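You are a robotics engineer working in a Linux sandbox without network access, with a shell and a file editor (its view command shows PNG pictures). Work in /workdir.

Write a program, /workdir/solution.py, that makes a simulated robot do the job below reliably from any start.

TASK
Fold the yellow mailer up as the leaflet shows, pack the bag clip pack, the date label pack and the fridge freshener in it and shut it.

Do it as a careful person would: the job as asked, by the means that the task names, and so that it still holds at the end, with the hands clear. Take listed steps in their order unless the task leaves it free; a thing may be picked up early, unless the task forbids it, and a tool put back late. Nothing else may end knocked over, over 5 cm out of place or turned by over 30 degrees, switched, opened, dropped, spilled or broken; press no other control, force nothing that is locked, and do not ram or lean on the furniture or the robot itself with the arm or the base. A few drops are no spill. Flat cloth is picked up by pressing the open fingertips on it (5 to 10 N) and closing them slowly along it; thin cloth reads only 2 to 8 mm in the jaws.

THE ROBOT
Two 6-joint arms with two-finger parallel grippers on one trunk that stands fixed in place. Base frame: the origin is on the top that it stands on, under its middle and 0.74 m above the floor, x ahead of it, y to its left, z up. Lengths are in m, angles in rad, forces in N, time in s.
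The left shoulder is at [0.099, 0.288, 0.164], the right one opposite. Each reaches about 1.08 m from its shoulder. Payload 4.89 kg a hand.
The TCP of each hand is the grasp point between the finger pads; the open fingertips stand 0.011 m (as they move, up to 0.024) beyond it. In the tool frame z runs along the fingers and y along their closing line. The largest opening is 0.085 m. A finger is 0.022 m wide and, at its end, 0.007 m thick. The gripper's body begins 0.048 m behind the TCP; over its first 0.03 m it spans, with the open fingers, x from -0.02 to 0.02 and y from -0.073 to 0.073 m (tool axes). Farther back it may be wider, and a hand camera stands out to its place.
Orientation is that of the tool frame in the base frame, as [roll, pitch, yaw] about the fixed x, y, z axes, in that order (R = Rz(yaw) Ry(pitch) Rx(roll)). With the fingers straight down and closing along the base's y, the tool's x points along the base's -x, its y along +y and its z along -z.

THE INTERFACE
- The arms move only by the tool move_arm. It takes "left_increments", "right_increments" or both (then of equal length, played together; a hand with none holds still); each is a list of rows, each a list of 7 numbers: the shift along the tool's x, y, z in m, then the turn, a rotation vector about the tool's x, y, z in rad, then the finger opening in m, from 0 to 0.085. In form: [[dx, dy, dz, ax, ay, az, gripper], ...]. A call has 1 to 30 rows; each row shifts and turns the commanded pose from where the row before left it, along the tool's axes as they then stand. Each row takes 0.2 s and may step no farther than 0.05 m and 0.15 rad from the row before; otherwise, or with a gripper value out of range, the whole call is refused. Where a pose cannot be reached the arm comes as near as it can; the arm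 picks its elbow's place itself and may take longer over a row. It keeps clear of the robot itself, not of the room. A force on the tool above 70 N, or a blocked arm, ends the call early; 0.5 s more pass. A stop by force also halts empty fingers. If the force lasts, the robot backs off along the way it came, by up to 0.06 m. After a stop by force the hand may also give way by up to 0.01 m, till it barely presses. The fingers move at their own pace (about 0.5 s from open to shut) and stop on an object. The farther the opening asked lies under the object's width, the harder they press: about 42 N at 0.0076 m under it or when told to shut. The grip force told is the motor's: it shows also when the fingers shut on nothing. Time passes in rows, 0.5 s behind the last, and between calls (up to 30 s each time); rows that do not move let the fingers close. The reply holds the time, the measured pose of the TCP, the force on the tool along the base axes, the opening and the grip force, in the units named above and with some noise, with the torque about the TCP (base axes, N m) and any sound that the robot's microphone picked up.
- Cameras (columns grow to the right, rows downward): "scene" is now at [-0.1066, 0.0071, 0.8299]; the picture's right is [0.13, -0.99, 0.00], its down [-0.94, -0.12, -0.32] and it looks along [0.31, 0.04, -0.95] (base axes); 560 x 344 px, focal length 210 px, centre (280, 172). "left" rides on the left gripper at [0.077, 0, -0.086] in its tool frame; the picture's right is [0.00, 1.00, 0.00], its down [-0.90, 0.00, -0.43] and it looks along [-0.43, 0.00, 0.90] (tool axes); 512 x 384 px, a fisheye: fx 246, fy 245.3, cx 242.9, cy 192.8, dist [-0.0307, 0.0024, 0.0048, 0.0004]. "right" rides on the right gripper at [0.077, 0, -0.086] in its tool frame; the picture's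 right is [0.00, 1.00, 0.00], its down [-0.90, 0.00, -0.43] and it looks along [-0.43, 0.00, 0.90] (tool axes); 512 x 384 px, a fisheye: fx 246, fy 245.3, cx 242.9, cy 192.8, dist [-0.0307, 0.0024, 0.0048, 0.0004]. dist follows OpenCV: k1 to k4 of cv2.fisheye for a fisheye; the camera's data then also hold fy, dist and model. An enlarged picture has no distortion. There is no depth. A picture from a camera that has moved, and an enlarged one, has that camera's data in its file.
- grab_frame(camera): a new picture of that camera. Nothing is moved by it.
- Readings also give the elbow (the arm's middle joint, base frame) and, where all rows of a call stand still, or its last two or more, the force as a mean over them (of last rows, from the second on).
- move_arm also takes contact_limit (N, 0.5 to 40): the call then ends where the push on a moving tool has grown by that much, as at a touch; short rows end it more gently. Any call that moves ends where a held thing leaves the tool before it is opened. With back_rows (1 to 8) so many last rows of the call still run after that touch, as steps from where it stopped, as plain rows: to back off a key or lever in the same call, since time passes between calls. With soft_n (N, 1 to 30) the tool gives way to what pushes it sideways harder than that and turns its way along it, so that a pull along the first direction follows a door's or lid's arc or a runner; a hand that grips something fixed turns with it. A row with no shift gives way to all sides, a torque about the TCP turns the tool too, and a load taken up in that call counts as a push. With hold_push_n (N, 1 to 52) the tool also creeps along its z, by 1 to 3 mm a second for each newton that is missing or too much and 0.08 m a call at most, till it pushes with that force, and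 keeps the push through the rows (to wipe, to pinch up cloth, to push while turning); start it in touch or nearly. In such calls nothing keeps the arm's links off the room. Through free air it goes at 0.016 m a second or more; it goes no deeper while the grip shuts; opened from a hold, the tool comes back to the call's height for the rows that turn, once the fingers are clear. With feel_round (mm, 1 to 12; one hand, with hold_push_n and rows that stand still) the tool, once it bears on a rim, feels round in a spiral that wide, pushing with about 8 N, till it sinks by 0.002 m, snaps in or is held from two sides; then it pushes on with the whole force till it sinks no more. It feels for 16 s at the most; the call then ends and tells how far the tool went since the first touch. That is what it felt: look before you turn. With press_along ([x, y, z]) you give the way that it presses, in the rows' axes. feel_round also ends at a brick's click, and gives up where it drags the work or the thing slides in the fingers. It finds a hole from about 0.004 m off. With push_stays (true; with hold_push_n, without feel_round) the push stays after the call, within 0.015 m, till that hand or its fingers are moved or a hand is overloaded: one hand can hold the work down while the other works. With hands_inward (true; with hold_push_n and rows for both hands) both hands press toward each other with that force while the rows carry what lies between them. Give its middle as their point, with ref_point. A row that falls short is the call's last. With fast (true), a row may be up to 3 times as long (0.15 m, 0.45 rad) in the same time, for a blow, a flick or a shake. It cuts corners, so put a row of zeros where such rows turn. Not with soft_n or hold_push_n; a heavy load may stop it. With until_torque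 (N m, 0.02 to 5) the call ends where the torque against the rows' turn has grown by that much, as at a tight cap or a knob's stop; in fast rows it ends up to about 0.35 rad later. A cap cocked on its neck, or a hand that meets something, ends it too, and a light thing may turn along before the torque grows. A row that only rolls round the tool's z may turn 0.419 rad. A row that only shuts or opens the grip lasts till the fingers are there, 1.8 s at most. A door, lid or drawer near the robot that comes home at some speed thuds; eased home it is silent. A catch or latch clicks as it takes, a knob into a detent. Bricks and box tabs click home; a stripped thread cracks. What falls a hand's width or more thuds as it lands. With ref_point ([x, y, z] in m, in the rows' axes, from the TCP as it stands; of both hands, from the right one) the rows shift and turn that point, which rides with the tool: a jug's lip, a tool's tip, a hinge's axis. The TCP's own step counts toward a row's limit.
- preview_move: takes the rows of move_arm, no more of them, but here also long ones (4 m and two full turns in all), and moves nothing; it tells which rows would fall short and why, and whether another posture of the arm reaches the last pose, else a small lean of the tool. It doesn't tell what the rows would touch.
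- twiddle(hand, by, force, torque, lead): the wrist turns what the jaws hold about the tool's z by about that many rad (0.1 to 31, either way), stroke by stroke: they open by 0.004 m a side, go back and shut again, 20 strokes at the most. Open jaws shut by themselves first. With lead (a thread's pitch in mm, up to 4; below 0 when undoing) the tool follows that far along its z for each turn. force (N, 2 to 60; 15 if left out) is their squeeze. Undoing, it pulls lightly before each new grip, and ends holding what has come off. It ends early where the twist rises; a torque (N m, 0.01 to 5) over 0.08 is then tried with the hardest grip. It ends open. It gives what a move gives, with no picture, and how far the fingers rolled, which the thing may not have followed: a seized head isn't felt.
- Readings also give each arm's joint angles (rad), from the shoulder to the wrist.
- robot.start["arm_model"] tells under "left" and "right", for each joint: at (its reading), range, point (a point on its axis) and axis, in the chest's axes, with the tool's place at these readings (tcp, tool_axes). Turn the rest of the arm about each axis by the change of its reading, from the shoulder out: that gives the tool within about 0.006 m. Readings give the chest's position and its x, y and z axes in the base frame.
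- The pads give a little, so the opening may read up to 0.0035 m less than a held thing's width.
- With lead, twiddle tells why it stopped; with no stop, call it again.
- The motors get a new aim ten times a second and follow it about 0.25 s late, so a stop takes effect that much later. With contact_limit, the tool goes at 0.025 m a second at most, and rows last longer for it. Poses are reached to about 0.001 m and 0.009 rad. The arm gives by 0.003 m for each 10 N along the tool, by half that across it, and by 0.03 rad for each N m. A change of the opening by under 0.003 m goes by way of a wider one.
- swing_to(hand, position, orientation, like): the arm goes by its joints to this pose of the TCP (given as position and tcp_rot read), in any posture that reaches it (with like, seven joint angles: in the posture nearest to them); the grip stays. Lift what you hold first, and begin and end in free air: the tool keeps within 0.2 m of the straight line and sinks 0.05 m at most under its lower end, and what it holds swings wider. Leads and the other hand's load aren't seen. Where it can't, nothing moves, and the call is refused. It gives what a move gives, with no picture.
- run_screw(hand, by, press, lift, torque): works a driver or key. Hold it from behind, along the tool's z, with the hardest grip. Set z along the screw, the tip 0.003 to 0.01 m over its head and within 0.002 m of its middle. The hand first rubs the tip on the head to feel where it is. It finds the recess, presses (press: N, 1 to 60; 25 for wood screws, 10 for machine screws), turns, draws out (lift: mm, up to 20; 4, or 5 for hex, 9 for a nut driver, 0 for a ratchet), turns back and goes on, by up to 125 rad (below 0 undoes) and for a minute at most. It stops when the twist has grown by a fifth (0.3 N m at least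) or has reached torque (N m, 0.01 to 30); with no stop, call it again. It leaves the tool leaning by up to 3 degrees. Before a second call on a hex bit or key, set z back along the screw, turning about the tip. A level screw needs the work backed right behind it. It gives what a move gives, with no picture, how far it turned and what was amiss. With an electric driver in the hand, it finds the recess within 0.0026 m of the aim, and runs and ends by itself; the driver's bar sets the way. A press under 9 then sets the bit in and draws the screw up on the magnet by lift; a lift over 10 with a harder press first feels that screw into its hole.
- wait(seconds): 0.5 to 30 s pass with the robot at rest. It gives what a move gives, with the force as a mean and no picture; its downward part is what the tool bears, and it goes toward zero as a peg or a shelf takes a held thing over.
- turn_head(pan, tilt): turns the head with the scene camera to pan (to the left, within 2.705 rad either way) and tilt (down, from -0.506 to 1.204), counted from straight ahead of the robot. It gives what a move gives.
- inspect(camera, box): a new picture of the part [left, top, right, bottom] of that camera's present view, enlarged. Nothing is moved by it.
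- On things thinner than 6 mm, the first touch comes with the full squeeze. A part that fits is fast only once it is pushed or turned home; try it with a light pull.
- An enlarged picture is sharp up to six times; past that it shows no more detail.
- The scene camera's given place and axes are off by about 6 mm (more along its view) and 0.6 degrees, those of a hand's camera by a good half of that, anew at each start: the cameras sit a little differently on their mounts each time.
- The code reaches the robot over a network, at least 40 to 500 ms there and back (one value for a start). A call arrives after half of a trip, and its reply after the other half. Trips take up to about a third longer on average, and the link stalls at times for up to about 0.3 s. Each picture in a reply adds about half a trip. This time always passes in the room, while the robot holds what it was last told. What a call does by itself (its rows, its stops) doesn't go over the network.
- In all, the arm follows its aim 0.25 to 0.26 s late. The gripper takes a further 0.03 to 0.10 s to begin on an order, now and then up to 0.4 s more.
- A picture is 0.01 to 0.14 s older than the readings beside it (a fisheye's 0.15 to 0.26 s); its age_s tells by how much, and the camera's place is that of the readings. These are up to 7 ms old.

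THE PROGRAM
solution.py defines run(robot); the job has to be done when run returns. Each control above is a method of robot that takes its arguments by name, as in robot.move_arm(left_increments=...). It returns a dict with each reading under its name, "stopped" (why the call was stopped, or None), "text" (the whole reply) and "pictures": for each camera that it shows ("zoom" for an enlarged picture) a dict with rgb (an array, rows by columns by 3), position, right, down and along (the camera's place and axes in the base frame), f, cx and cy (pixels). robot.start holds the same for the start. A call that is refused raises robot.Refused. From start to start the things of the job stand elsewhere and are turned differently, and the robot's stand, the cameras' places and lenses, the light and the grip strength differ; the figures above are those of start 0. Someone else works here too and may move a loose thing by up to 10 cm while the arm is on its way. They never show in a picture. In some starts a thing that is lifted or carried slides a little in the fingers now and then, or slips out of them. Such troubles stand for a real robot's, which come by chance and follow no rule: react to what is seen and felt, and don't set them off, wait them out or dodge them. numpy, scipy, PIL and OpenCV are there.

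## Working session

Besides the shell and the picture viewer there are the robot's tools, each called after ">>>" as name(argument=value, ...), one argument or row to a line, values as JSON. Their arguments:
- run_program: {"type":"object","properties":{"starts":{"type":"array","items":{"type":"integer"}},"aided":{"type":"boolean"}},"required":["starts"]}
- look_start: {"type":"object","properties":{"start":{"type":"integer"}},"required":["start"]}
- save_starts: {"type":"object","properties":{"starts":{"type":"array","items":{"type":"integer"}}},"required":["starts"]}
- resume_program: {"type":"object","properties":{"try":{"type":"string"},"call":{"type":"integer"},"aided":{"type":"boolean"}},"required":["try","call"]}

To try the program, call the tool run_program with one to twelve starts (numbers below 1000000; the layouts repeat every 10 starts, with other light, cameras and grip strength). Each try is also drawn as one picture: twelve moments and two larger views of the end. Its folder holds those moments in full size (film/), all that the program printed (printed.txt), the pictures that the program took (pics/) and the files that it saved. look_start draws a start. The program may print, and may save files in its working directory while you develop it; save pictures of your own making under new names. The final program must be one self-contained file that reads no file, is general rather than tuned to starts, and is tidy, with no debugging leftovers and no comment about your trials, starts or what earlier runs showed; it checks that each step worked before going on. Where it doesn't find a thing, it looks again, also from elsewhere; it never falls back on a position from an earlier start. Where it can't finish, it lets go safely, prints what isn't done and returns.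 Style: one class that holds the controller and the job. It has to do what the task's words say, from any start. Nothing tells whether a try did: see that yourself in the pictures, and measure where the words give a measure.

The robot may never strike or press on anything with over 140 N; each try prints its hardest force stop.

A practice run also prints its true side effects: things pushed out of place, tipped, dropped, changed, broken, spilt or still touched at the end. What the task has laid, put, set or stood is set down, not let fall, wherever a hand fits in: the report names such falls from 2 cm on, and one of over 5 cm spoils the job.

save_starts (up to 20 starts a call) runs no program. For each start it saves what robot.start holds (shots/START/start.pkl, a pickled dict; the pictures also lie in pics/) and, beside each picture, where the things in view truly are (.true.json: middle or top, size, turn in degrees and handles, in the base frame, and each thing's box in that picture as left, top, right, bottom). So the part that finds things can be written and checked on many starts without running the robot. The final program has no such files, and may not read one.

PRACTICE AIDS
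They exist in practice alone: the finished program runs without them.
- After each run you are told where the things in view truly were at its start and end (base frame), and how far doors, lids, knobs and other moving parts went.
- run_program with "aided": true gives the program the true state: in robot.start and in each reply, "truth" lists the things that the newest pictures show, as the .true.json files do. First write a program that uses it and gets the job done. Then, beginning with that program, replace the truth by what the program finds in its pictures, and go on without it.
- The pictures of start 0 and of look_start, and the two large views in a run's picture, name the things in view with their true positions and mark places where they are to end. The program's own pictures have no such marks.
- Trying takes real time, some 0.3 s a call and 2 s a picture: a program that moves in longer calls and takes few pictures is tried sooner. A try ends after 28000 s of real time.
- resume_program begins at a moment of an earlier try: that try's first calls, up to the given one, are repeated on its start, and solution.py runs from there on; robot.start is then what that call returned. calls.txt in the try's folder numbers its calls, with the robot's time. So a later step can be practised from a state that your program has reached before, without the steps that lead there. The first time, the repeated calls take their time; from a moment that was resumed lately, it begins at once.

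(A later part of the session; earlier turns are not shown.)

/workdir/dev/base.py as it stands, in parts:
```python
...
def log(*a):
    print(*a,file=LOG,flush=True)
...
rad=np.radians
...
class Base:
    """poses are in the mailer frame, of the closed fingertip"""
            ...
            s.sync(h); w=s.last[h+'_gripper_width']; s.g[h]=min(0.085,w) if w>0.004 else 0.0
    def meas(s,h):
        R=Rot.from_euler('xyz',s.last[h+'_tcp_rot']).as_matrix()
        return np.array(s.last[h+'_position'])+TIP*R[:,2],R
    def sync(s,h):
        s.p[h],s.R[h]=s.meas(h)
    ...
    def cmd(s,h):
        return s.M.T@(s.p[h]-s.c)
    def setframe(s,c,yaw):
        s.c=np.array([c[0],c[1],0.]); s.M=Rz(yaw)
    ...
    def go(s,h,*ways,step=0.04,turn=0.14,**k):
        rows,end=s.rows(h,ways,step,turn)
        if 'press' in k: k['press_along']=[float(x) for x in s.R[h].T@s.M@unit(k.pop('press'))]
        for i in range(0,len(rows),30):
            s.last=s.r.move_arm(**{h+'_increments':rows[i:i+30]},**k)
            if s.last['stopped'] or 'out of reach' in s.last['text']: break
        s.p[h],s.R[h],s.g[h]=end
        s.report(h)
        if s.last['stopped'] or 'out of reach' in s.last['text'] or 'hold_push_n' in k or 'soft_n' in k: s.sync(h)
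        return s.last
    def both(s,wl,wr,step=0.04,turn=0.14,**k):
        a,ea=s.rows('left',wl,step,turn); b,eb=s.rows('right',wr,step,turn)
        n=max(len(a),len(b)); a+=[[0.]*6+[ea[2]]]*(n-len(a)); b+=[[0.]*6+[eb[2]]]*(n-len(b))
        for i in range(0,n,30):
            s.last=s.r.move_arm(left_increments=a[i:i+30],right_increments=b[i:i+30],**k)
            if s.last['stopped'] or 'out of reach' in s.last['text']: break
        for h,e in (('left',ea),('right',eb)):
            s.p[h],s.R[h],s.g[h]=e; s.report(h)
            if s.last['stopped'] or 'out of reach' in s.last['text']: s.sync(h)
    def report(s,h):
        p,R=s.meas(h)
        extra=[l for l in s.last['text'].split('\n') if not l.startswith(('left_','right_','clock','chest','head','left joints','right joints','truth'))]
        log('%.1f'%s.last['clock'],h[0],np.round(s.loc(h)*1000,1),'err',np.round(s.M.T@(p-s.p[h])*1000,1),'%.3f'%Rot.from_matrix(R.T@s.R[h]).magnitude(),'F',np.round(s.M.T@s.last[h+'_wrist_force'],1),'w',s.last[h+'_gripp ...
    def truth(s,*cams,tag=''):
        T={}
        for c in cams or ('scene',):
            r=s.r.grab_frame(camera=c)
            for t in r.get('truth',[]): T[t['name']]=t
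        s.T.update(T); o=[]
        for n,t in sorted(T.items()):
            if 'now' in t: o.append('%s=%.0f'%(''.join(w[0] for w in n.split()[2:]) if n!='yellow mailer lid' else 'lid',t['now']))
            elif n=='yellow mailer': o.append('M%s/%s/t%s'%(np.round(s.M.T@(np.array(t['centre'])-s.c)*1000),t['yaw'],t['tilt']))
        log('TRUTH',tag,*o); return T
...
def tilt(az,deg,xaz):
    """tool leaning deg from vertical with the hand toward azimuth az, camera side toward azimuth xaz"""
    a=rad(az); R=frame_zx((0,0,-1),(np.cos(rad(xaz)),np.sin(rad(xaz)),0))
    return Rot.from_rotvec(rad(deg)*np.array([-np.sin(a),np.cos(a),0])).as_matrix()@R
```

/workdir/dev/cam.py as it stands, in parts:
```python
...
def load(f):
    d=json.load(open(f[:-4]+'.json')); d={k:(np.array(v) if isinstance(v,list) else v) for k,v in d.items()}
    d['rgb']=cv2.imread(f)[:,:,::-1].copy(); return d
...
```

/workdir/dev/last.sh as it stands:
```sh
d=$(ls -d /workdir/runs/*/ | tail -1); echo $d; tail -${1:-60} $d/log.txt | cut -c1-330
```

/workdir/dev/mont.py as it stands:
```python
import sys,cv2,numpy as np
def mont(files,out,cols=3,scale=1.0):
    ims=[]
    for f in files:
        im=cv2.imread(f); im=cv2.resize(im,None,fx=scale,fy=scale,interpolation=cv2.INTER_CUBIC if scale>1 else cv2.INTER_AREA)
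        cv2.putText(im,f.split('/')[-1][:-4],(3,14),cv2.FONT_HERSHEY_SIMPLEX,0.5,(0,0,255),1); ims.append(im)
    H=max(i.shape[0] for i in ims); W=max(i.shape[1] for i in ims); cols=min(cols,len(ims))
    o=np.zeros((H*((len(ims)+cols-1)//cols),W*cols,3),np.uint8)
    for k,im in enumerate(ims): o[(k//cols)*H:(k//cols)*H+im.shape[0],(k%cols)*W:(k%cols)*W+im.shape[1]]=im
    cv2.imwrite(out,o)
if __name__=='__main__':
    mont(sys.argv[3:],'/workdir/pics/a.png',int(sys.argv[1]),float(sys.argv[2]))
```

```bash
cd /workdir; sed -i "s/'right joints','truth')/'right joints','truth','stops so far')/" dev/base.py; ls runs/010_start5/film runs/010_start5/pics; python3 dev/mont.py 3 1 $(ls runs/010_start5/pics/*.png | tail -3) runs/010_start5/film/0[5-6]* runs/010_start5/film/10*
```

```text
runs/010_start5/film:
00_0s.png
01_0s.png
02_5s.png
03_5s.png
04_11s.png
05_11s.png
06_17s.png
07_17s.png
08_24s.png
09_24s.png
10_25s.png
11_25s.png

runs/010_start5/pics:
000_left.json
000_left.png
000_right.json
000_right.png
000_scene.json
000_scene.png
007_left.json
007_left.png
010_left.json
010_left.png
017_right.json
017_right.png
```

View /workdir/pics/a.png

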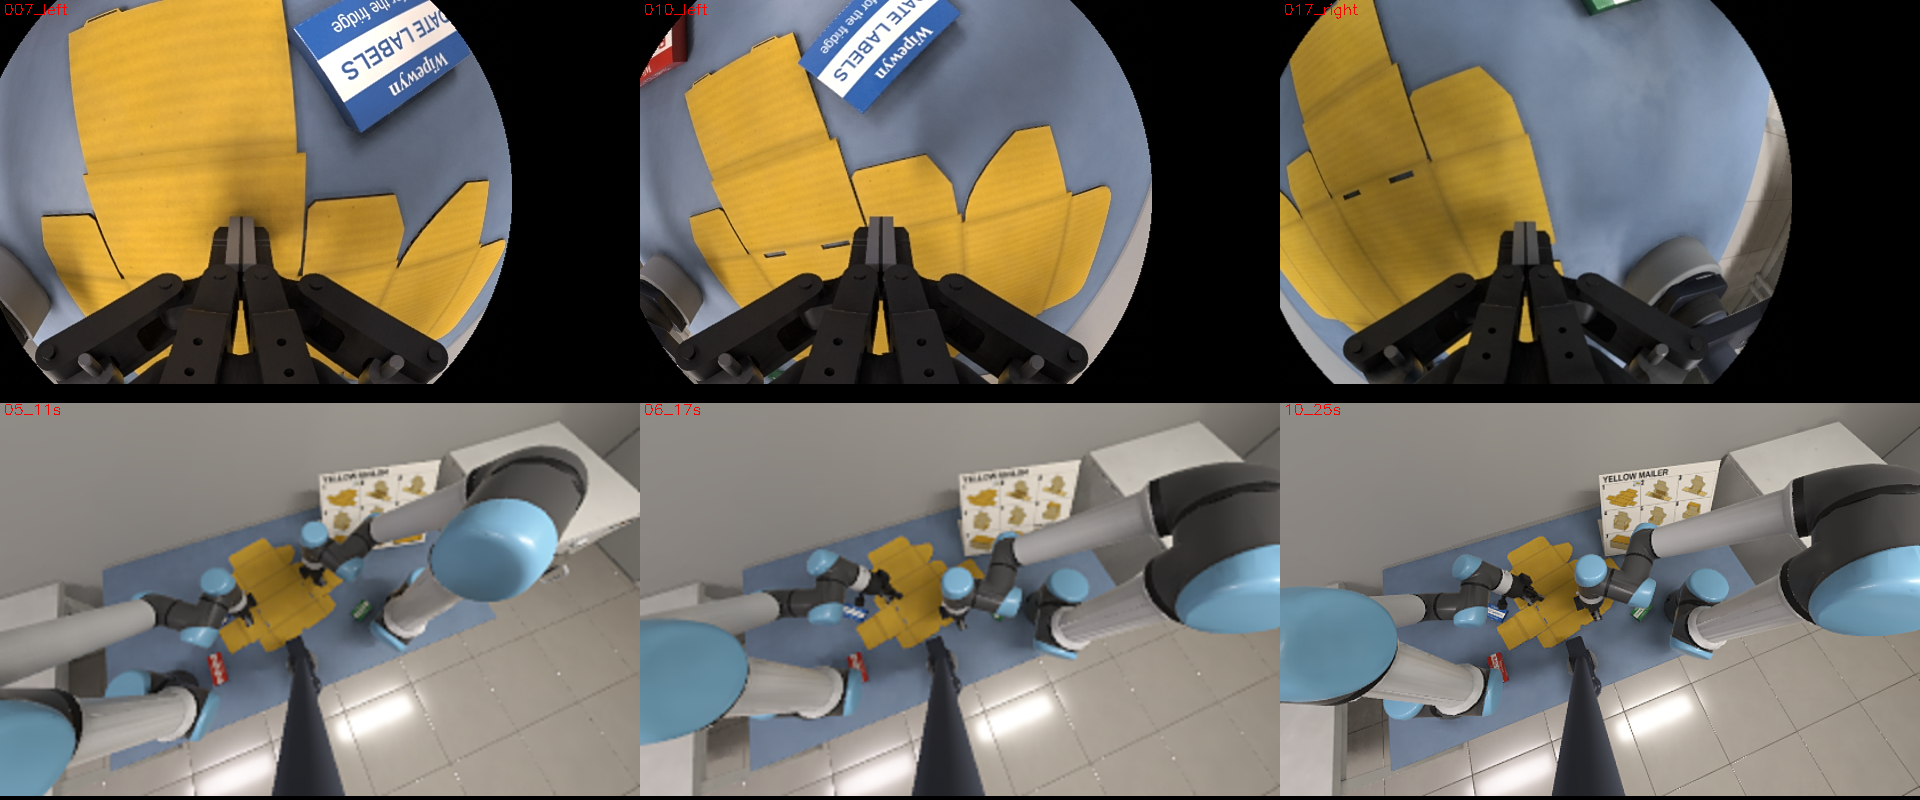

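```bash
cd /workdir
cat runs/010_start5/calls.txt | tr '\n' ';'
python3 - <<'E'
s=open('/workdir/dev/base.py').read()
s=s.replace("""    def meas(s,h):""","""    def resume(s,run):
        S=pickle.load(open('/workdir/runs/%s/state.pkl'%run,'rb')); k=min(S,key=lambda t:abs(t-s.last['clock']))
        log('resumed',k,s.last['clock']); s.p,s.R,s.g,s.c,s.M=S[k]
    def save(s):
        import copy
        s.S=getattr(s,'S',{}); s.S[s.last['clock']]=copy.deepcopy((s.p,s.R,s.g,s.c,s.M)); pickle.dump(s.S,open('state.pkl','wb'))
    def meas(s,h):""")
s=s.replace("'soft_n' in k: s.sync(h)\n","'soft_n' in k: s.sync(h)\n        s.save()\n")
s=s.replace("""in s.last['text']: s.sync(h)
    def report""","""in s.last['text']: s.sync(h)
        s.save()
    def report""")
s=s.replace("if 'now' in t: o.append","if 'now' in t and abs(t['now'])<0.6: continue\n            if 'now' in t: o.append")
open('/workdir/dev/base.py','w').write(s)
E
cat > dev/t1.py <<'E'
def run(robot):
    b=Base(robot)
    b.setframe((0.249,-0.009),rad(-75))
    h=0.0565;L=0.073;x=0.06
    def P(a,d=0.0):
        a=rad(a); return np.array((x,-h-(L-d)*np.cos(a)-0.0015*np.sin(a)-0.0075,(L-d)*np.sin(a)))
    def Q(a,r=0.06):
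        a=rad(a); return (x,-h-r*np.cos(a)-0.0015*np.sin(a)-0.0075*np.clip((170-np.degrees(a))/30,-1,1),0.0015+r*np.sin(a)-0.0015*np.cos(a))
    b.go('right',(b.cmd('right')+(0,0.003,0.0),))
    b.go('right',(b.cmd('right')+(0,0.002,0.0),))
    b.go('right',(b.cmd('right')+(0,0.001,0.0005),))
    o=b.cmd('right')-P(0); o[2]=0; log(o)
    for a in (0.5,1.5,3,5,8,12,16,20,25,30,35):
        b.go('right',(P(a)+o,),*[(None,)]*3,step=0.002)
        if a in (3,12,25):
            T=b.truth('right')
            if T['yellow mailer front wall']['now']<a/3: return
    b.go('right',((x,-h-L*0.5-0.0075,0.04),),step=0.005)
    b.truth('right',tag='held60')
    b.go('right',((x,-h-L*0.97-0.0075,0.01),),step=0.01)
    b.truth('right',tag='free')
    b.go('right',(Q(50),),(Q(90),),step=0.01)
    for top in (90,110,130,150):
        b.go('right',*[(Q(a),) for a in range(90,top+1,10)],*[(None,)]*3,step=0.02)
        b.truth('right',tag='held%d'%top)
        b.go('right',*[(Q(a),) for a in range(top,89,-10)],((x,-0.135,0.03),),step=0.02)
        b.truth('right',tag='free')
    robot.wait(seconds=15)
    b.truth('right','scene',tag='later')
E
cat dev/base.py dev/t1.py > solution.py
```

```text
1 3.5 s move_arm;2 5.4 s move_arm;3 6.9 s move_arm;4 11.0 s move_arm;5 11.4 s grab_frame;6 13.2 s move_arm;7 14.4 s move_arm;8 14.8 s grab_frame;9 16.9 s move_arm;10 18.7 s move_arm;11 20.6 s move_arm;12 24.1 s move_arm;13 24.5 s grab_frame;
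```

>>> resume_program(
  try="010_start5",
  call=10,
  aided=true,
)

```text
start 5: the program ran to its end; ended at 34 s after 11 calls; force stops 1, the hardest at 70 N; side effects: kit box is still touched; picture: runs/011_start5/film.png
truly, at the start (base frame, m): yellow mailer middle [0.193, -0.019, 0.002], turned -72.0 degrees; bag clip pack middle [0.088, 0.272, 0.009], turned -177.0 degrees; yellow mailer inside top [0.197, -0.018, 0.003], turned -72.0 degrees; date label pack middle [0.251, 0.233, 0.008], turned -133.0 degrees; fridge freshener middle [0.109, -0.266, 0.009], turned -61.0 degrees; yellow mailer right lid wing middle [0.405, -0.077, 0.002], turned to 0.0 degrees (shut 90.0, open 0.0); yellow mailer tuck flap middle [0.453, 0.063, 0.002], turned to -0.0 degrees (shut 90.0, open 0.0); yellow mailer lid middle [0.369, 0.037, 0.002], turned to -0.0 degrees (shut 90.0, open 0.0); yellow mailer right back ear middle [0.318, -0.111, 0.002], turned to 0.0 degrees (shut 90.0, open 0.0); yellow mailer back wall middle [0.282, 0.009, 0.002], turned to -0.0 degrees (shut 90.0, open 0.0); yellow mailer left lid wing middle [0.333, 0.15, 0.002], turned to 0.0 degrees (shut 90.0, open 0.0); yellow mailer right wall top middle [0.248, -0.19, 0.002], turned to 0.0 degrees (shut 90.0, open 0.0); yellow mailer right outer wall middle [0.236, -0.152, 0.002], turned to -0.0 degrees (shut 90.0, open 0.0); yellow mailer right inner wall middle [0.26, -0.228, 0.002], turned to 0.0 degrees (shut 90.0, open 0.0); mailer leaflet middle [0.427, -0.448, 0.133], turned -101.0 degrees; yellow mailer left back ear middle [0.243, 0.128, 0.002], turned to 0.0 degrees (shut 90.0, open 0.0)
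truly, at the end (base frame, m): yellow mailer middle [0.25, -0.009, 0.002], turned -75.0 degrees; bag clip pack middle [0.088, 0.272, 0.009], turned -177.0 degrees; yellow mailer inside top [0.253, -0.008, 0.003], turned -75.0 degrees; date label pack middle [0.289, 0.243, 0.008], turned -131.0 degrees; fridge freshener middle [0.109, -0.266, 0.009], turned -61.0 degrees; yellow mailer left back ear middle [0.306, 0.135, 0.002], turned to 0.1 degrees (shut 90.0, open 0.0); yellow mailer front wall middle [0.16, -0.033, 0.002], turned to 1.2 degrees (shut 90.0, open 0.0); yellow mailer back wall middle [0.34, 0.015, 0.002], turned to 0.0 degrees (shut 90.0, open 0.0); yellow mailer right front ear middle [0.193, -0.154, 0.002], turned to 0.1 degrees (shut 90.0, open 0.0); yellow mailer left outer wall middle [0.213, 0.126, 0.002], turned to 0.0 degrees (shut 90.0, open 0.0); yellow mailer left wall top middle [0.203, 0.164, 0.002], turned to 0.7 degrees (shut 90.0, open 0.0); yellow mailer left lid wing middle [0.396, 0.153, 0.002], turned to 0.0 degrees (shut 90.0, open 0.0); yellow mailer lid middle [0.428, 0.039, 0.002], turned to -0.0 degrees (shut 90.0, open 0.0); yellow mailer left front ear middle [0.129, 0.088, 0.002], turned to 0.1 degrees (shut 90.0, open 0.0); yellow mailer left inner wall middle [0.193, 0.202, 0.002], turned to 0.1 degrees (shut 90.0, open 0.0); yellow mailer right outer wall middle [0.286, -0.144, 0.002], turned to 0.0 degrees (shut 90.0, open 0.0)
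truly, parts that move: yellow mailer right lid wing turns from 90 (shut) to 0 (open) degrees: 0 at the start, 0 to 0 on the way, 0 at the end; yellow mailer tuck flap turns from 90 (shut) to 0 (open) degrees: -0 at the start, -0 to -0 on the way, -0 at the end; yellow mailer lid turns from 90 (shut) to 0 (open) degrees: -0 at the start, -0 to -0 on the way, -0 at the end; yellow mailer right back ear turns from 90 (shut) to 0 (open) degrees: 0 at the start, 0 to 0.1 on the way, 0.1 at the end; yellow mailer back wall turns from 90 (shut) to 0 (open) degrees: -0 at the start, -0 to 0.1 on the way, 0 at the end; yellow mailer left lid wing turns from 90 (shut) to 0 (open) degrees: 0 at the start, 0 to 0 on the way, 0 at the end; yellow mailer right wall top turns from 90 (shut) to 0 (open) degrees: 0 at the start, 0 to 1.1 on the way, 0.9 at the end; yellow mailer right outer wall turns from 90 (shut) to 0 (open) degrees: -0 at the start, -0 to 0.1 on the way, 0 at the end
```

```bash
cd /workdir; sh dev/last.sh
```

```text
/workdir/runs/011_start5/
19.8 r [  54.7 -139.5   -0.2] err [-0.2 -0.7  0.4] 0.003 F [ 0.8 -3.   1.7] w 0.0
21.0 r [  55.2 -138.6   -0.4] err [ 0.4 -1.8  0.2] 0.004 F [ 0.9 -5.9  5. ] w 0.0
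22.1 r [  56.2 -137.5   -0.3] err [ 1.4 -1.7 -0.2] 0.004 F [ 2.6 -4.6  2.2] w 0.0
[-0.0052  0.0012  0.    ]
23.7 r [  56.5 -137.1    0. ] err [ 1.7 -1.3 -0.6] 0.004 F [ 1.4 -3.9  0.1] w 0.0
25.4 r [  56.  -137.2    1.3] err [ 1.1 -1.4 -0.6] 0.002 F [ 0.2 -1.4 -0.2] w 0.0
27.1 r [  55.4 -136.9    3.8] err [ 0.5 -1.1 -0. ] 0.002 F [0.1 0.6 0.4] w 0.0
TRUTH  M[0. 1. 2.]/-75.0/t0 fw=1 lwt=1
29.6 r [  54.7 -136.5    5.8] err [-0.1 -0.8 -0.6] 0.000 F [ 0.7 -0.2  0.2] w 0.0
31.5 r [  54.5 -135.8   10.1] err [-0.3 -0.5 -0.1] 0.002 F [0.2 0.  0.3] w 0.0
33.5 r [  55.7 -134.9   15.3] err [ 0.9 -0.4  0.1] 0.002 F [ 0.7 -1.1 -0.3] w 0.0
TRUTH  M[0. 1. 2.]/-75.0/t0 fw=1 lwt=1
```

```bash
cd /workdir; python3 - <<'E'
s=open('dev/t1.py').read()
i=s.index("    b.go('right',(b.cmd('right')+(0,0.003"); j=s.index("    b.go('right',((x,-h-L*0.5")
s=s[:i]+"""    b.go('left',(b.cmd('left')-(0,0,0.004),))
    b.go('right',(b.cmd('right')+(0,0.003,0.0),))
    b.go('right',*[(None,)]*5,hold_push_n=9,press=(0,1,0))
    o=b.cmd('right')-P(0); o[2]=0; log(o)
    for A in ((0.3,0.6,1,1.5,2,3,4),(5,6,8,10,12),(15,18,21,24,27,30,33)):
        b.go('right',*[(P(a)+o,) for a in A],hold_push_n=8,press=(0,1,0))
        o=b.cmd('right')-P(A[-1]); o[2]=0; log(o)
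        T=b.truth('right')
        if T['yellow mailer front wall']['now']<A[-1]/3: return
"""+s[j:]
open('dev/t1.py','w').write(s)
E
cat dev/base.py dev/t1.py > solution.py
```

```text
(no output)
```

>>> resume_program(
  try="010_start5",
  call=10,
  aided=true,
)

```text
start 5: the program ran to its end; ended at 28 s after 7 calls; force stops 0; side effects: kit box is still touched; picture: runs/012_start5/film.png
truly, at the start (base frame, m): yellow mailer middle [0.193, -0.019, 0.002], turned -72.0 degrees; bag clip pack middle [0.088, 0.272, 0.009], turned -177.0 degrees; yellow mailer inside top [0.197, -0.018, 0.003], turned -72.0 degrees; date label pack middle [0.251, 0.233, 0.008], turned -133.0 degrees; fridge freshener middle [0.109, -0.266, 0.009], turned -61.0 degrees; yellow mailer right lid wing middle [0.405, -0.077, 0.002], turned to 0.0 degrees (shut 90.0, open 0.0); yellow mailer tuck flap middle [0.453, 0.063, 0.002], turned to -0.0 degrees (shut 90.0, open 0.0); yellow mailer lid middle [0.369, 0.037, 0.002], turned to -0.0 degrees (shut 90.0, open 0.0); yellow mailer right back ear middle [0.318, -0.111, 0.002], turned to 0.0 degrees (shut 90.0, open 0.0); yellow mailer back wall middle [0.282, 0.009, 0.002], turned to -0.0 degrees (shut 90.0, open 0.0); yellow mailer left lid wing middle [0.333, 0.15, 0.002], turned to 0.0 degrees (shut 90.0, open 0.0); yellow mailer right wall top middle [0.248, -0.19, 0.002], turned to 0.0 degrees (shut 90.0, open 0.0); yellow mailer right outer wall middle [0.236, -0.152, 0.002], turned to -0.0 degrees (shut 90.0, open 0.0); yellow mailer right inner wall middle [0.26, -0.228, 0.002], turned to 0.0 degrees (shut 90.0, open 0.0); mailer leaflet middle [0.427, -0.448, 0.133], turned -101.0 degrees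; yellow mailer left back ear middle [0.243, 0.128, 0.002], turned to 0.0 degrees (shut 90.0, open 0.0)
truly, at the end (base frame, m): yellow mailer middle [0.252, -0.009, 0.002], turned -75.0 degrees; bag clip pack middle [0.088, 0.272, 0.009], turned -177.0 degrees; yellow mailer inside top [0.256, -0.008, 0.003], turned -75.0 degrees; date label pack middle [0.289, 0.243, 0.008], turned -131.0 degrees; fridge freshener middle [0.109, -0.266, 0.009], turned -61.0 degrees; yellow mailer left back ear middle [0.307, 0.136, 0.002], turned to 0.1 degrees (shut 90.0, open 0.0); yellow mailer front wall middle [0.162, -0.034, 0.002], turned to 0.5 degrees (shut 90.0, open 0.0); yellow mailer back wall middle [0.341, 0.015, 0.002], turned to 0.0 degrees (shut 90.0, open 0.0); yellow mailer left outer wall middle [0.214, 0.126, 0.002], turned to 0.1 degrees (shut 90.0, open 0.0); yellow mailer right front ear middle [0.197, -0.154, 0.002], turned to 0.1 degrees (shut 90.0, open 0.0); yellow mailer left wall top middle [0.204, 0.164, 0.002], turned to 0.7 degrees (shut 90.0, open 0.0); yellow mailer left lid wing middle [0.397, 0.154, 0.002], turned to 0.0 degrees (shut 90.0, open 0.0); yellow mailer lid middle [0.429, 0.04, 0.002], turned to -0.0 degrees (shut 90.0, open 0.0); yellow mailer left front ear middle [0.13, 0.087, 0.002], turned to 0.1 degrees (shut 90.0, open 0.0); yellow mailer left inner wall middle [0.193, 0.202, 0.002], turned to 0.1 degrees (shut 90.0, open 0.0); yellow mailer right outer wall middle [0.289, -0.144, 0.002], turned to 0.0 degrees (shut 90.0, open 0.0)
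truly, parts that move: yellow mailer right lid wing turns from 90 (shut) to 0 (open) degrees: 0 at the start, 0 to 0 on the way, 0 at the end; yellow mailer tuck flap turns from 90 (shut) to 0 (open) degrees: -0 at the start, -0 to -0 on the way, -0 at the end; yellow mailer lid turns from 90 (shut) to 0 (open) degrees: -0 at the start, -0 to -0 on the way, -0 at the end; yellow mailer right back ear turns from 90 (shut) to 0 (open) degrees: 0 at the start, 0 to 0 on the way, 0 at the end; yellow mailer back wall turns from 90 (shut) to 0 (open) degrees: -0 at the start, -0 to 0.1 on the way, 0 at the end; yellow mailer left lid wing turns from 90 (shut) to 0 (open) degrees: 0 at the start, 0 to 0 on the way, 0 at the end; yellow mailer right wall top turns from 90 (shut) to 0 (open) degrees: 0 at the start, 0 to 0 on the way, 0 at the end; yellow mailer right outer wall turns from 90 (shut) to 0 (open) degrees: -0 at the start, -0 to 0.2 on the way, 0 at the end
```

```bash
cd /workdir; sh dev/last.sh
```

```text
/workdir/runs/012_start5/
19.8 l [-60.7  47.5   7. ] err [-0.   0.1  3.9] 0.009 F [-4.9 -5.6 23.6] w 0.0001
21.0 r [  54.6 -139.7   -0.4] err [-0.2 -0.9  0.2] 0.003 F [ 1.5 -2.6  4. ] w 0.0
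22.9 r [  55.2 -137.3   -0.4] err [0.4 1.5 0.2] 0.007 F [ 2.5 -6.5  5. ] w 0.0
[-0.0048 -0.0003  0.    ]
25.1 r [  55.3 -135.4    3.4] err [ 0.1  1.8 -1.7] 0.002 F [ 1.5 -3.7  0.1] w 0.0
[-0.0047  0.0015  0.    ]
TRUTH  M[1. 2. 2.]/-75.0/t0 fw=3 lwt=1
27.6 r [  54.7 -128.7   16. ] err [-0.6  5.5  0.8] 0.006 F [-0.4  0.1 -1. ] w 0.0
[-0.0053  0.007   0.    ]
TRUTH  M[1. 3. 2.]/-75.0/t0 lwt=1
```

```bash
cd /workdir; python3 - <<'E'
s=open('dev/t1.py').read()
s=s.replace("""    b.go('left',(b.cmd('left')-(0,0,0.004),))
""","""    b.go('left',(b.cmd('left')+(0,0,0.02),),((0.055,0.08,0.03),tilt(120,25,180)),((0.055,0.08,0.01),))
    b.go('left',((0.055,0.08,-0.004),),step=0.005)
""")
s=s.replace("b.go('right',*[(P(a)+o,) for a in A],","b.go('right',*[(P(a)+o,) for a in A],*[(None,)]*0,")
open('dev/t1.py','w').write(s)
E
cat dev/base.py dev/t1.py > solution.py
```

```text
(no output)
```

>>> resume_program(
  try="010_start5",
  call=10,
  aided=true,
)

```text
start 5: the program ran to its end; ended at 28 s after 6 calls; force stops 0; side effects: kit box front is still touched; kit box back is still touched; picture: runs/013_start5/film.png
truly, at the start (base frame, m): yellow mailer middle [0.193, -0.019, 0.002], turned -72.0 degrees; bag clip pack middle [0.088, 0.272, 0.009], turned -177.0 degrees; yellow mailer inside top [0.197, -0.018, 0.003], turned -72.0 degrees; date label pack middle [0.251, 0.233, 0.008], turned -133.0 degrees; fridge freshener middle [0.109, -0.266, 0.009], turned -61.0 degrees; yellow mailer right lid wing middle [0.405, -0.077, 0.002], turned to 0.0 degrees (shut 90.0, open 0.0); yellow mailer tuck flap middle [0.453, 0.063, 0.002], turned to -0.0 degrees (shut 90.0, open 0.0); yellow mailer lid middle [0.369, 0.037, 0.002],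 turned to -0.0 degrees (shut 90.0, open 0.0); yellow mailer right back ear middle [0.318, -0.111, 0.002], turned to 0.0 degrees (shut 90.0, open 0.0); yellow mailer back wall middle [0.282, 0.009, 0.002], turned to -0.0 degrees (shut 90.0, open 0.0); yellow mailer left lid wing middle [0.333, 0.15, 0.002], turned to 0.0 degrees (shut 90.0, open 0.0); yellow mailer right wall top middle [0.248, -0.19, 0.002], turned to 0.0 degrees (shut 90.0, open 0.0); yellow mailer right outer wall middle [0.236, -0.152, 0.002], turned to -0.0 degrees (shut 90.0, open 0.0); yellow mailer right inner wall middle [0.26, -0.228, 0.002], turned to 0.0 degrees (shut 90.0, open 0.0); mailer leaflet middle [0.427, -0.448, 0.133], turned -101.0 degrees; yellow mailer left back ear middle [0.243, 0.128, 0.002], turned to 0.0 degrees (shut 90.0, open 0.0)
truly, at the end (base frame, m): yellow mailer middle [0.25, -0.009, 0.003], turned -76.0 degrees; bag clip pack middle [0.088, 0.272, 0.009], turned -177.0 degrees; yellow mailer inside top [0.254, -0.008, 0.004], turned -76.0 degrees; date label pack middle [0.291, 0.244, 0.008], turned -131.0 degrees; fridge freshener middle [0.109, -0.266, 0.009], turned -61.0 degrees; yellow mailer back wall middle [0.341, 0.014, 0.002], turned to 1.3 degrees (shut 90.0, open 0.0); yellow mailer front wall middle [0.16, -0.031, 0.005], turned to 0.3 degrees (shut 90.0, open 0.0); yellow mailer right back ear middle [0.369, -0.108, 0.002], turned to 0.1 degrees (shut 90.0, open 0.0); yellow mailer right front ear middle [0.192, -0.152, 0.005], turned to 0.1 degrees (shut 90.0, open 0.0); yellow mailer lid middle [0.429, 0.036, 0.002], turned to 0.0 degrees (shut 90.0, open 0.0); yellow mailer right lid wing middle [0.458, -0.08, 0.002], turned to 0.1 degrees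 (shut 90.0, open 0.0); yellow mailer right outer wall middle [0.284, -0.144, 0.003], turned to 0.2 degrees (shut 90.0, open 0.0); yellow mailer right wall top middle [0.294, -0.183, 0.003], turned to 0.8 degrees (shut 90.0, open 0.0); yellow mailer left back ear middle [0.309, 0.135, 0.002], turned to 0.1 degrees (shut 90.0, open 0.0); yellow mailer left front ear middle [0.131, 0.091, 0.005], turned to 0.1 degrees (shut 90.0, open 0.0); yellow mailer tuck flap middle [0.514, 0.057, 0.002], turned to -0.0 degrees (shut 90.0, open 0.0)
truly, parts that move: yellow mailer right lid wing turns from 90 (shut) to 0 (open) degrees: 0 at the start, 0 to 0.1 on the way, 0.1 at the end; yellow mailer tuck flap turns from 90 (shut) to 0 (open) degrees: -0 at the start, -0 to -0 on the way, -0 at the end; yellow mailer lid turns from 90 (shut) to 0 (open) degrees: -0 at the start, -0 to -0 on the way, 0 at the end; yellow mailer right back ear turns from 90 (shut) to 0 (open) degrees: 0 at the start, 0 to 0.1 on the way, 0.1 at the end; yellow mailer back wall turns from 90 (shut) to 0 (open) degrees: -0 at the start, -0 to 1.3 on the way, 1.3 at the end; yellow mailer left lid wing turns from 90 (shut) to 0 (open) degrees: 0 at the start, 0 to 0 on the way, 0 at the end; yellow mailer right wall top turns from 90 (shut) to 0 (open) degrees: 0 at the start, 0 to 0.8 on the way, 0.8 at the end; yellow mailer right outer wall turns from 90 (shut) to 0 (open) degrees: -0 at the start, -0 to 0.2 on the way, 0.2 at the end
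```

```bash
cd /workdir; sh dev/last.sh
```

```text
/workdir/runs/013_start5/
20.8 l [56.6 78.9  6.5] err [ 1.6 -1.1 -3.5] 0.004 F [-0.6 -0.4  1.4] w 0.0001
22.3 l [56.6 78.9  4.7] err [ 1.6 -1.1  8.7] 0.021 F [ -6.3 -10.4  35.8] w 0.0001
23.4 r [  55.6 -139.8   -0.4] err [ 0.8 -1.   0.2] 0.003 F [ 1.1 -2.4  3. ] w 0.0
25.3 r [  55.3 -137.3   -0.5] err [0.5 1.5 0.1] 0.007 F [ 0.1 -8.1  4.2] w 0.0
[-0.0047 -0.0003  0.    ]
27.6 r [  55.8 -135.7    4.1] err [ 0.5  1.5 -1. ] 0.002 F [ 0.2 -7.6 -1.1] w 0.0
[-0.0042  0.0012  0.    ]
TRUTH  M[0. 1. 3.]/-76.0/t1 bw=1 rwt=1
```

```bash
cd /workdir; sed -i 's/0.055,0.08,/0.055,0.036,/g; s/tilt(120,25,180)/tilt(110,30,180)/; s/0.036,-0.004/0.036,-0.001/' dev/t1.py; sed -i 's/<A\[-1\]\/3/<A[-1]\/3-2/' dev/t1.py
cat dev/base.py dev/t1.py > solution.py
```

```text
(no output)
```

>>> resume_program(
  try="010_start5",
  call=10,
  aided=true,
)

```text
start 5: the program ran to its end; ended at 31 s after 8 calls; force stops 0; side effects: kit box is still touched; picture: runs/014_start5/film.png
truly, at the start (base frame, m): yellow mailer middle [0.193, -0.019, 0.002], turned -72.0 degrees; bag clip pack middle [0.088, 0.272, 0.009], turned -177.0 degrees; yellow mailer inside top [0.197, -0.018, 0.003], turned -72.0 degrees; date label pack middle [0.251, 0.233, 0.008], turned -133.0 degrees; fridge freshener middle [0.109, -0.266, 0.009], turned -61.0 degrees; yellow mailer right lid wing middle [0.405, -0.077, 0.002], turned to 0.0 degrees (shut 90.0, open 0.0); yellow mailer tuck flap middle [0.453, 0.063, 0.002], turned to -0.0 degrees (shut 90.0, open 0.0); yellow mailer lid middle [0.369, 0.037, 0.002], turned to -0.0 degrees (shut 90.0, open 0.0); yellow mailer right back ear middle [0.318, -0.111, 0.002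], turned to 0.0 degrees (shut 90.0, open 0.0); yellow mailer back wall middle [0.282, 0.009, 0.002], turned to -0.0 degrees (shut 90.0, open 0.0); yellow mailer left lid wing middle [0.333, 0.15, 0.002], turned to 0.0 degrees (shut 90.0, open 0.0); yellow mailer right wall top middle [0.248, -0.19, 0.002], turned to 0.0 degrees (shut 90.0, open 0.0); yellow mailer right outer wall middle [0.236, -0.152, 0.002], turned to -0.0 degrees (shut 90.0, open 0.0); yellow mailer right inner wall middle [0.26, -0.228, 0.002], turned to 0.0 degrees (shut 90.0, open 0.0); mailer leaflet middle [0.427, -0.448, 0.133], turned -101.0 degrees; yellow mailer left back ear middle [0.243, 0.128, 0.002], turned to 0.0 degrees (shut 90.0, open 0.0)
truly, at the end (base frame, m): yellow mailer middle [0.251, -0.009, 0.002], turned -76.0 degrees; bag clip pack middle [0.088, 0.272, 0.009], turned -177.0 degrees; yellow mailer inside top [0.255, -0.008, 0.003], turned -76.0 degrees; date label pack middle [0.291, 0.244, 0.008], turned -131.0 degrees; fridge freshener middle [0.109, -0.266, 0.009], turned -61.0 degrees; yellow mailer back wall middle [0.341, 0.014, 0.002], turned to 0.0 degrees (shut 90.0, open 0.0); yellow mailer front wall middle [0.161, -0.032, 0.002], turned to -0.0 degrees (shut 90.0, open 0.0); yellow mailer right front ear middle [0.193, -0.153, 0.002], turned to 0.1 degrees (shut 90.0, open 0.0); yellow mailer right back ear middle [0.37, -0.108, 0.002], turned to 0.1 degrees (shut 90.0, open 0.0); yellow mailer right outer wall middle [0.285, -0.145, 0.002], turned to 0.0 degrees (shut 90.0, open 0.0); yellow mailer right wall top middle [0.295, -0.183, 0.002], turned to 0.8 degrees (shut 90.0, open 0.0); yellow mailer lid middle [0.43, 0.036, 0.002], turned to 0.0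 degrees (shut 90.0, open 0.0); yellow mailer right lid wing middle [0.459, -0.08, 0.002], turned to 0.0 degrees (shut 90.0, open 0.0); yellow mailer right inner wall middle [0.304, -0.221, 0.002], turned to -0.0 degrees (shut 90.0, open 0.0); yellow mailer left back ear middle [0.309, 0.135, 0.002], turned to 0.2 degrees (shut 90.0, open 0.0); yellow mailer left front ear middle [0.132, 0.09, 0.002], turned to 0.1 degrees (shut 90.0, open 0.0)
truly, parts that move: yellow mailer right lid wing turns from 90 (shut) to 0 (open) degrees: 0 at the start, 0 to 0 on the way, 0 at the end; yellow mailer tuck flap turns from 90 (shut) to 0 (open) degrees: -0 at the start, -0 to -0 on the way, -0 at the end; yellow mailer lid turns from 90 (shut) to 0 (open) degrees: -0 at the start, -0 to -0 on the way, 0 at the end; yellow mailer right back ear turns from 90 (shut) to 0 (open) degrees: 0 at the start, 0 to 0.1 on the way, 0.1 at the end; yellow mailer back wall turns from 90 (shut) to 0 (open) degrees: -0 at the start, -0 to -0 on the way, 0 at the end; yellow mailer left lid wing turns from 90 (shut) to 0 (open) degrees: 0 at the start, 0 to 0 on the way, 0 at the end; yellow mailer right wall top turns from 90 (shut) to 0 (open) degrees: 0 at the start, 0 to 0.8 on the way, 0.8 at the end; yellow mailer right outer wall turns from 90 (shut) to 0 (open) degrees: -0 at the start, -0 to 0.1 on the way, 0 at the end
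```

```bash
cd /workdir; sh dev/last.sh
```

```text
/workdir/runs/014_start5/
20.6 l [56.1 34.   6.8] err [ 1.1 -2.  -3.2] 0.003 F [-0.  -0.5  0.4] w 0.0001
22.1 l [56.3 35.8  4.7] err [ 1.3 -0.2  5.7] 0.013 F [-3.  -6.9 24.8] w 0.0001
23.2 r [  55.1 -139.2   -0.5] err [ 0.3 -0.3  0.1] 0.002 F [ 0.3 -2.4  2.8] w 0.0
25.1 r [  55.6 -136.9   -0.2] err [0.8 1.9 0.4] 0.007 F [ 3.5 -6.8  5.2] w 0.0
[-0.0044  0.0001  0.    ]
27.4 r [  55.7 -135.4    2.9] err [ 0.1  1.4 -2.2] 0.003 F [ 1.1 -7.3 -1.4] w 0.0
[-0.0043  0.0015  0.    ]
TRUTH  M[1. 2. 2.]/-76.0/t0 fw=3 rwt=1
29.9 r [  56.  -131.7   16.9] err [0.3 2.5 1.7] 0.007 F [0.2 0.1 0.1] w 0.0
[-0.004  0.004  0.   ]
TRUTH  M[1. 2. 2.]/-76.0/t0 rwt=1
```

```bash
cd /workdir; cat > dev/t1.py <<'E'
def run(robot):
    b=Base(robot)
    b.setframe((0.249,-0.009),rad(-75))
    h=0.0565;L=0.073;x=0.055
    D=tilt(0,0,0)
    def P(a,th=0,d=0.0):
        a=rad(a); t=rad(th)
        e=np.array((x,-h-(L-d)*np.cos(a)-0.0015*np.sin(a),(L-d)*np.sin(a)))
        return e+0.0075*np.array((0,-np.cos(t),-np.sin(t)))+0.0005*np.array((0,0,0))
    b.go('left',(b.cmd('left')+(0,0,0.02),),((0.055,0.036,0.03),tilt(110,30,180)),((0.055,0.036,0.01),))
    b.go('left',((0.055,0.036,-0.003),),step=0.005)
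    for v in range(3):
        b.go('right',((x,-0.141,0.004),D),((x,-0.141,-0.001),),((x,-0.138,-0.001),))
        b.go('right',*[(None,)]*5,hold_push_n=10,press=(0,1,0))
        if v==0: b.go('right',*[(None,)]*3)
        o=b.cmd('right')-P(0); o[2]=0; log(o)
        if v==0:
            b.go('right',*[(P(a)+o,) for a in (1,2.5,5,8,11,14,17,20,23)],hold_push_n=10,press=(0,1,0))
        if v==1:
            b.go('right',*[(P(a,t,0.0003*k)+o,tilt(-90,t,0)) for k,(a,t) in enumerate(((1,0),(2,3),(3,7),(4,11),(5,15),(6,19),(8,23),(10,27),(13,30),(16,30),(20,30)))])
        if v==2:
            b.go('right',*[(P(a,t,0.00*k)+o,tilt(-90,t,0)) for k,(a,t) in enumerate(((1,0),(2,3),(3,7),(4,11),(5,15),(6,19),(8,23),(10,27),(13,30),(16,30),(20,30)))],hold_push_n=8,press=(0,1,0))
        T=b.truth('right')
        f=T['yellow mailer front wall']['now']
        if f>10:
            b.go('right',*[(None,)]*5)
        b.go('right',(b.cmd('right')+(0,-0.02,0),))
        b.truth('right',tag='free')
E
cat dev/base.py dev/t1.py > solution.py
```

```text
(no output)
```

>>> resume_program(
  try="010_start5",
  call=10,
  aided=true,
)

```text
start 5: the program ran to its end; ended at 54 s after 23 calls; force stops 0; side effects: kit box is still touched; picture: runs/015_start5/film.png
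truly, at the start (base frame, m): yellow mailer middle [0.193, -0.019, 0.002], turned -72.0 degrees; bag clip pack middle [0.088, 0.272, 0.009], turned -177.0 degrees; yellow mailer inside top [0.197, -0.018, 0.003], turned -72.0 degrees; date label pack middle [0.251, 0.233, 0.008], turned -133.0 degrees; fridge freshener middle [0.109, -0.266, 0.009], turned -61.0 degrees; yellow mailer right lid wing middle [0.405, -0.077, 0.002], turned to 0.0 degrees (shut 90.0, open 0.0); yellow mailer tuck flap middle [0.453, 0.063, 0.002], turned to -0.0 degrees (shut 90.0, open 0.0); yellow mailer lid middle [0.369, 0.037, 0.002], turned to -0.0 degrees (shut 90.0, open 0.0); yellow mailer right back ear middle [0.318, -0.111, 0.002], turned to 0.0 degrees (shut 90.0, open 0.0); yellow mailer back wall middle [0.282, 0.009, 0.002], turned to -0.0 degrees (shut 90.0, open 0.0); yellow mailer left lid wing middle [0.333, 0.15, 0.002], turned to 0.0 degrees (shut 90.0, open 0.0); yellow mailer right wall top middle [0.248, -0.19, 0.002], turned to 0.0 degrees (shut 90.0, open 0.0); yellow mailer right outer wall middle [0.236, -0.152, 0.002], turned to -0.0 degrees (shut 90.0, open 0.0); yellow mailer right inner wall middle [0.26, -0.228, 0.002], turned to 0.0 degrees (shut 90.0, open 0.0); mailer leaflet middle [0.427, -0.448, 0.133], turned -101.0 degrees; yellow mailer left back ear middle [0.243, 0.128, 0.002], turned to 0.0 degrees (shut 90.0, open 0.0)
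truly, at the end (base frame, m): yellow mailer middle [0.253, -0.009, 0.002], turned -75.0 degrees; bag clip pack middle [0.088, 0.272, 0.009], turned -177.0 degrees; yellow mailer inside top [0.256, -0.008, 0.003], turned -75.0 degrees; date label pack middle [0.291, 0.244, 0.008], turned -131.0 degrees; fridge freshener middle [0.109, -0.266, 0.009], turned -61.0 degrees; yellow mailer back wall middle [0.343, 0.014, 0.002], turned to 0.1 degrees (shut 90.0, open 0.0); yellow mailer right back ear middle [0.373, -0.107, 0.002], turned to 0.2 degrees (shut 90.0, open 0.0); yellow mailer front wall middle [0.163, -0.033, 0.005], turned to 5.1 degrees (shut 90.0, open 0.0); yellow mailer right front ear middle [0.196, -0.154, 0.005], turned to 0.1 degrees (shut 90.0, open 0.0); yellow mailer right outer wall middle [0.288, -0.145, 0.002], turned to 0.0 degrees (shut 90.0, open 0.0); yellow mailer right wall top middle [0.298, -0.183, 0.002], turned to 0.8 degrees (shut 90.0, open 0.0); yellow mailer lid middle [0.431, 0.037, 0.002], turned to -0.0 degrees (shut 90.0, open 0.0); yellow mailer right lid wing middle [0.461, -0.078, 0.002], turned to 0.0 degrees (shut 90.0, open 0.0); yellow mailer right inner wall middle [0.308, -0.221, 0.002], turned to -0.0 degrees (shut 90.0, open 0.0); yellow mailer left back ear middle [0.31, 0.135, 0.002], turned to 0.1 degrees (shut 90.0, open 0.0); yellow mailer left front ear middle [0.133, 0.089, 0.005], turned to 0.1 degrees (shut 90.0, open 0.0)
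truly, parts that move: yellow mailer right lid wing turns from 90 (shut) to 0 (open) degrees: 0 at the start, 0 to 0 on the way, 0 at the end; yellow mailer tuck flap turns from 90 (shut) to 0 (open) degrees: -0 at the start, -0 to -0 on the way, -0 at the end; yellow mailer lid turns from 90 (shut) to 0 (open) degrees: -0 at the start, -0 to -0 on the way, -0 at the end; yellow mailer right back ear turns from 90 (shut) to 0 (open) degrees: 0 at the start, 0 to 0.2 on the way, 0.2 at the end; yellow mailer back wall turns from 90 (shut) to 0 (open) degrees: -0 at the start, -0 to 0.1 on the way, 0.1 at the end; yellow mailer left lid wing turns from 90 (shut) to 0 (open) degrees: 0 at the start, 0 to 0 on the way, 0 at the end; yellow mailer right wall top turns from 90 (shut) to 0 (open) degrees: 0 at the start, 0 to 0.8 on the way, 0.8 at the end; yellow mailer right outer wall turns from 90 (shut) to 0 (open) degrees: -0 at the start, -0 to 0.1 on the way, 0 at the end
```

```bash
cd /workdir; sh dev/last.sh
```

```text
/workdir/runs/015_start5/
20.7 l [56.  34.7  6.8] err [ 1.  -1.3 -3.2] 0.003 F [-0.  -0.9  1.1] w 0.0001
22.2 l [56.8 36.1  4.6] err [1.8 0.1 7.6] 0.014 F [-3.9 -7.6 31. ] w 0.0001
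23.9 r [  55.4 -138.9   -0.4] err [ 0.4 -0.9  0.6] 0.003 F [-0.7  1.   2.8] w 0.0
25.8 r [  55.8 -135.6   -0.5] err [0.8 2.4 0.5] 0.012 F [ 1.6 -8.7  5. ] w 0.0
27.3 r [  55.8 -135.5   -0.5] err [0.  0.1 0. ] 0.000 F [ 2.6 -7.8  5.5] w 0.0
[0.0008 0.0014 0.    ]
30.0 r [  56.1 -126.9   27.9] err [ 0.4  3.5 -0.6] 0.009 F [0.3 0.3 0.3] w 0.0
TRUTH  M[1. 2. 2.]/-76.0/t0 rwt=1
31.6 r [  55.9 -148.4   27.3] err [-0.2 -1.5 -0.6] 0.002 F [-0.3 -0.3  0.1] w 0.0
TRUTH free M[1. 2. 2.]/-76.0/t0 rwt=1
33.7 r [  54.3 -138.8   -0.4] err [-0.7 -0.8  0.6] 0.005 F [ 0.8 -1.5  3.6] w 0.0
35.6 r [  54.2 -134.    -0.3] err [-0.8  4.   0.7] 0.009 F [ 1.3 -8.1  6.1] w 0.0
[-0.0008  0.003   0.    ]
38.7 r [  54.7 -127.4   18.5] err [ 0.4 -1.1 -1.7] 0.004 F [-1.2 -7.6 -1.6] w 0.0
TRUTH  M[1. 3. 2.]/-76.0/t0 fw=16 rwt=1
41.1 r [  54.9 -127.3   18.6] err [ 0.7 -1.  -1.6] 0.002 F [-0.2 -7.5 -2.3] w 0.0
42.2 r [  55.4 -144.1   18.8] err [ 1.2  2.2 -1.4] 0.007 F [-0.  -0.9 -1.1] w 0.0
TRUTH free M[1. 3. 2.]/-76.0/t0 fw=2 rwt=1
44.9 r [  55.9 -134.6   -0.5] err [0.9 3.4 0.5] 0.007 F [ 0.9 -1.8  3.6] w 0.0
46.7 r [  56.4 -132.3   -0.6] err [1.4 5.7 0.4] 0.003 F [ 2.  -9.2  6.2] w 0.0
[0.0014 0.0047 0.    ]
49.9 r [  56.9 -123.9   19.4] err [ 0.5  3.5 -1.9] 0.002 F [ 0.5 -5.4 -2.1] w 0.0
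TRUTH  M[1. 4. 2.]/-75.0/t0 fw=20 rwt=1
52.3 r [  56.9 -124.    19.2] err [ 0.  -0.1 -0.2] 0.003 F [-0.4 -4.7 -2.4] w 0.0
53.5 r [  57.4 -143.    20.1] err [0.5 0.9 0.8] 0.005 F [-0.1  0.1 -0.4] w 0.0
TRUTH free M[1. 4. 2.]/-75.0/t0 fw=5 rwt=1
```

```bash
cd /workdir
cat runs/015_start5/calls.txt | tail -7 | tr '\n' ';'
cat > dev/t1.py <<'E'
def run(robot):
    b=Base(robot); b.resume('015_start5')
    b.setframe((0.253,-0.009),rad(-75.3))
    h=0.0565;L=0.073;x=0.055
    n=np.array((0,np.cos(rad(30)),np.sin(rad(30))))
    def Q(a,r=0.062):
        a=rad(a); e=np.array((x,-h-r*np.cos(a)-0.0015*np.sin(a),0.0015+r*np.sin(a)-0.0015*np.cos(a)))
        return e-0.0075*n
    b.go('right',((x,-0.118,0.022),),((x,-0.108,0.032),),(Q(55),),step=0.005)
    for top in (60,90,110,130,150):
        b.go('right',*[(Q(a),) for a in range(60,top+1,10)],*[(None,)]*3,step=0.02)
        b.truth('right',tag='held%d'%top)
        b.go('right',*[(Q(a),) for a in range(top,59,-10)],((x,-0.125,0.035),),step=0.02)
        b.truth('right',tag='free')
    robot.wait(seconds=15)
    b.truth('right','scene',tag='later')
E
cat dev/base.py dev/t1.py > solution.py
```

```text
27 44.9 s move_arm;28 46.7 s move_arm;29 49.9 s move_arm;30 50.2 s grab_frame;31 52.3 s move_arm;32 53.5 s move_arm;33 53.9 s grab_frame;
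```

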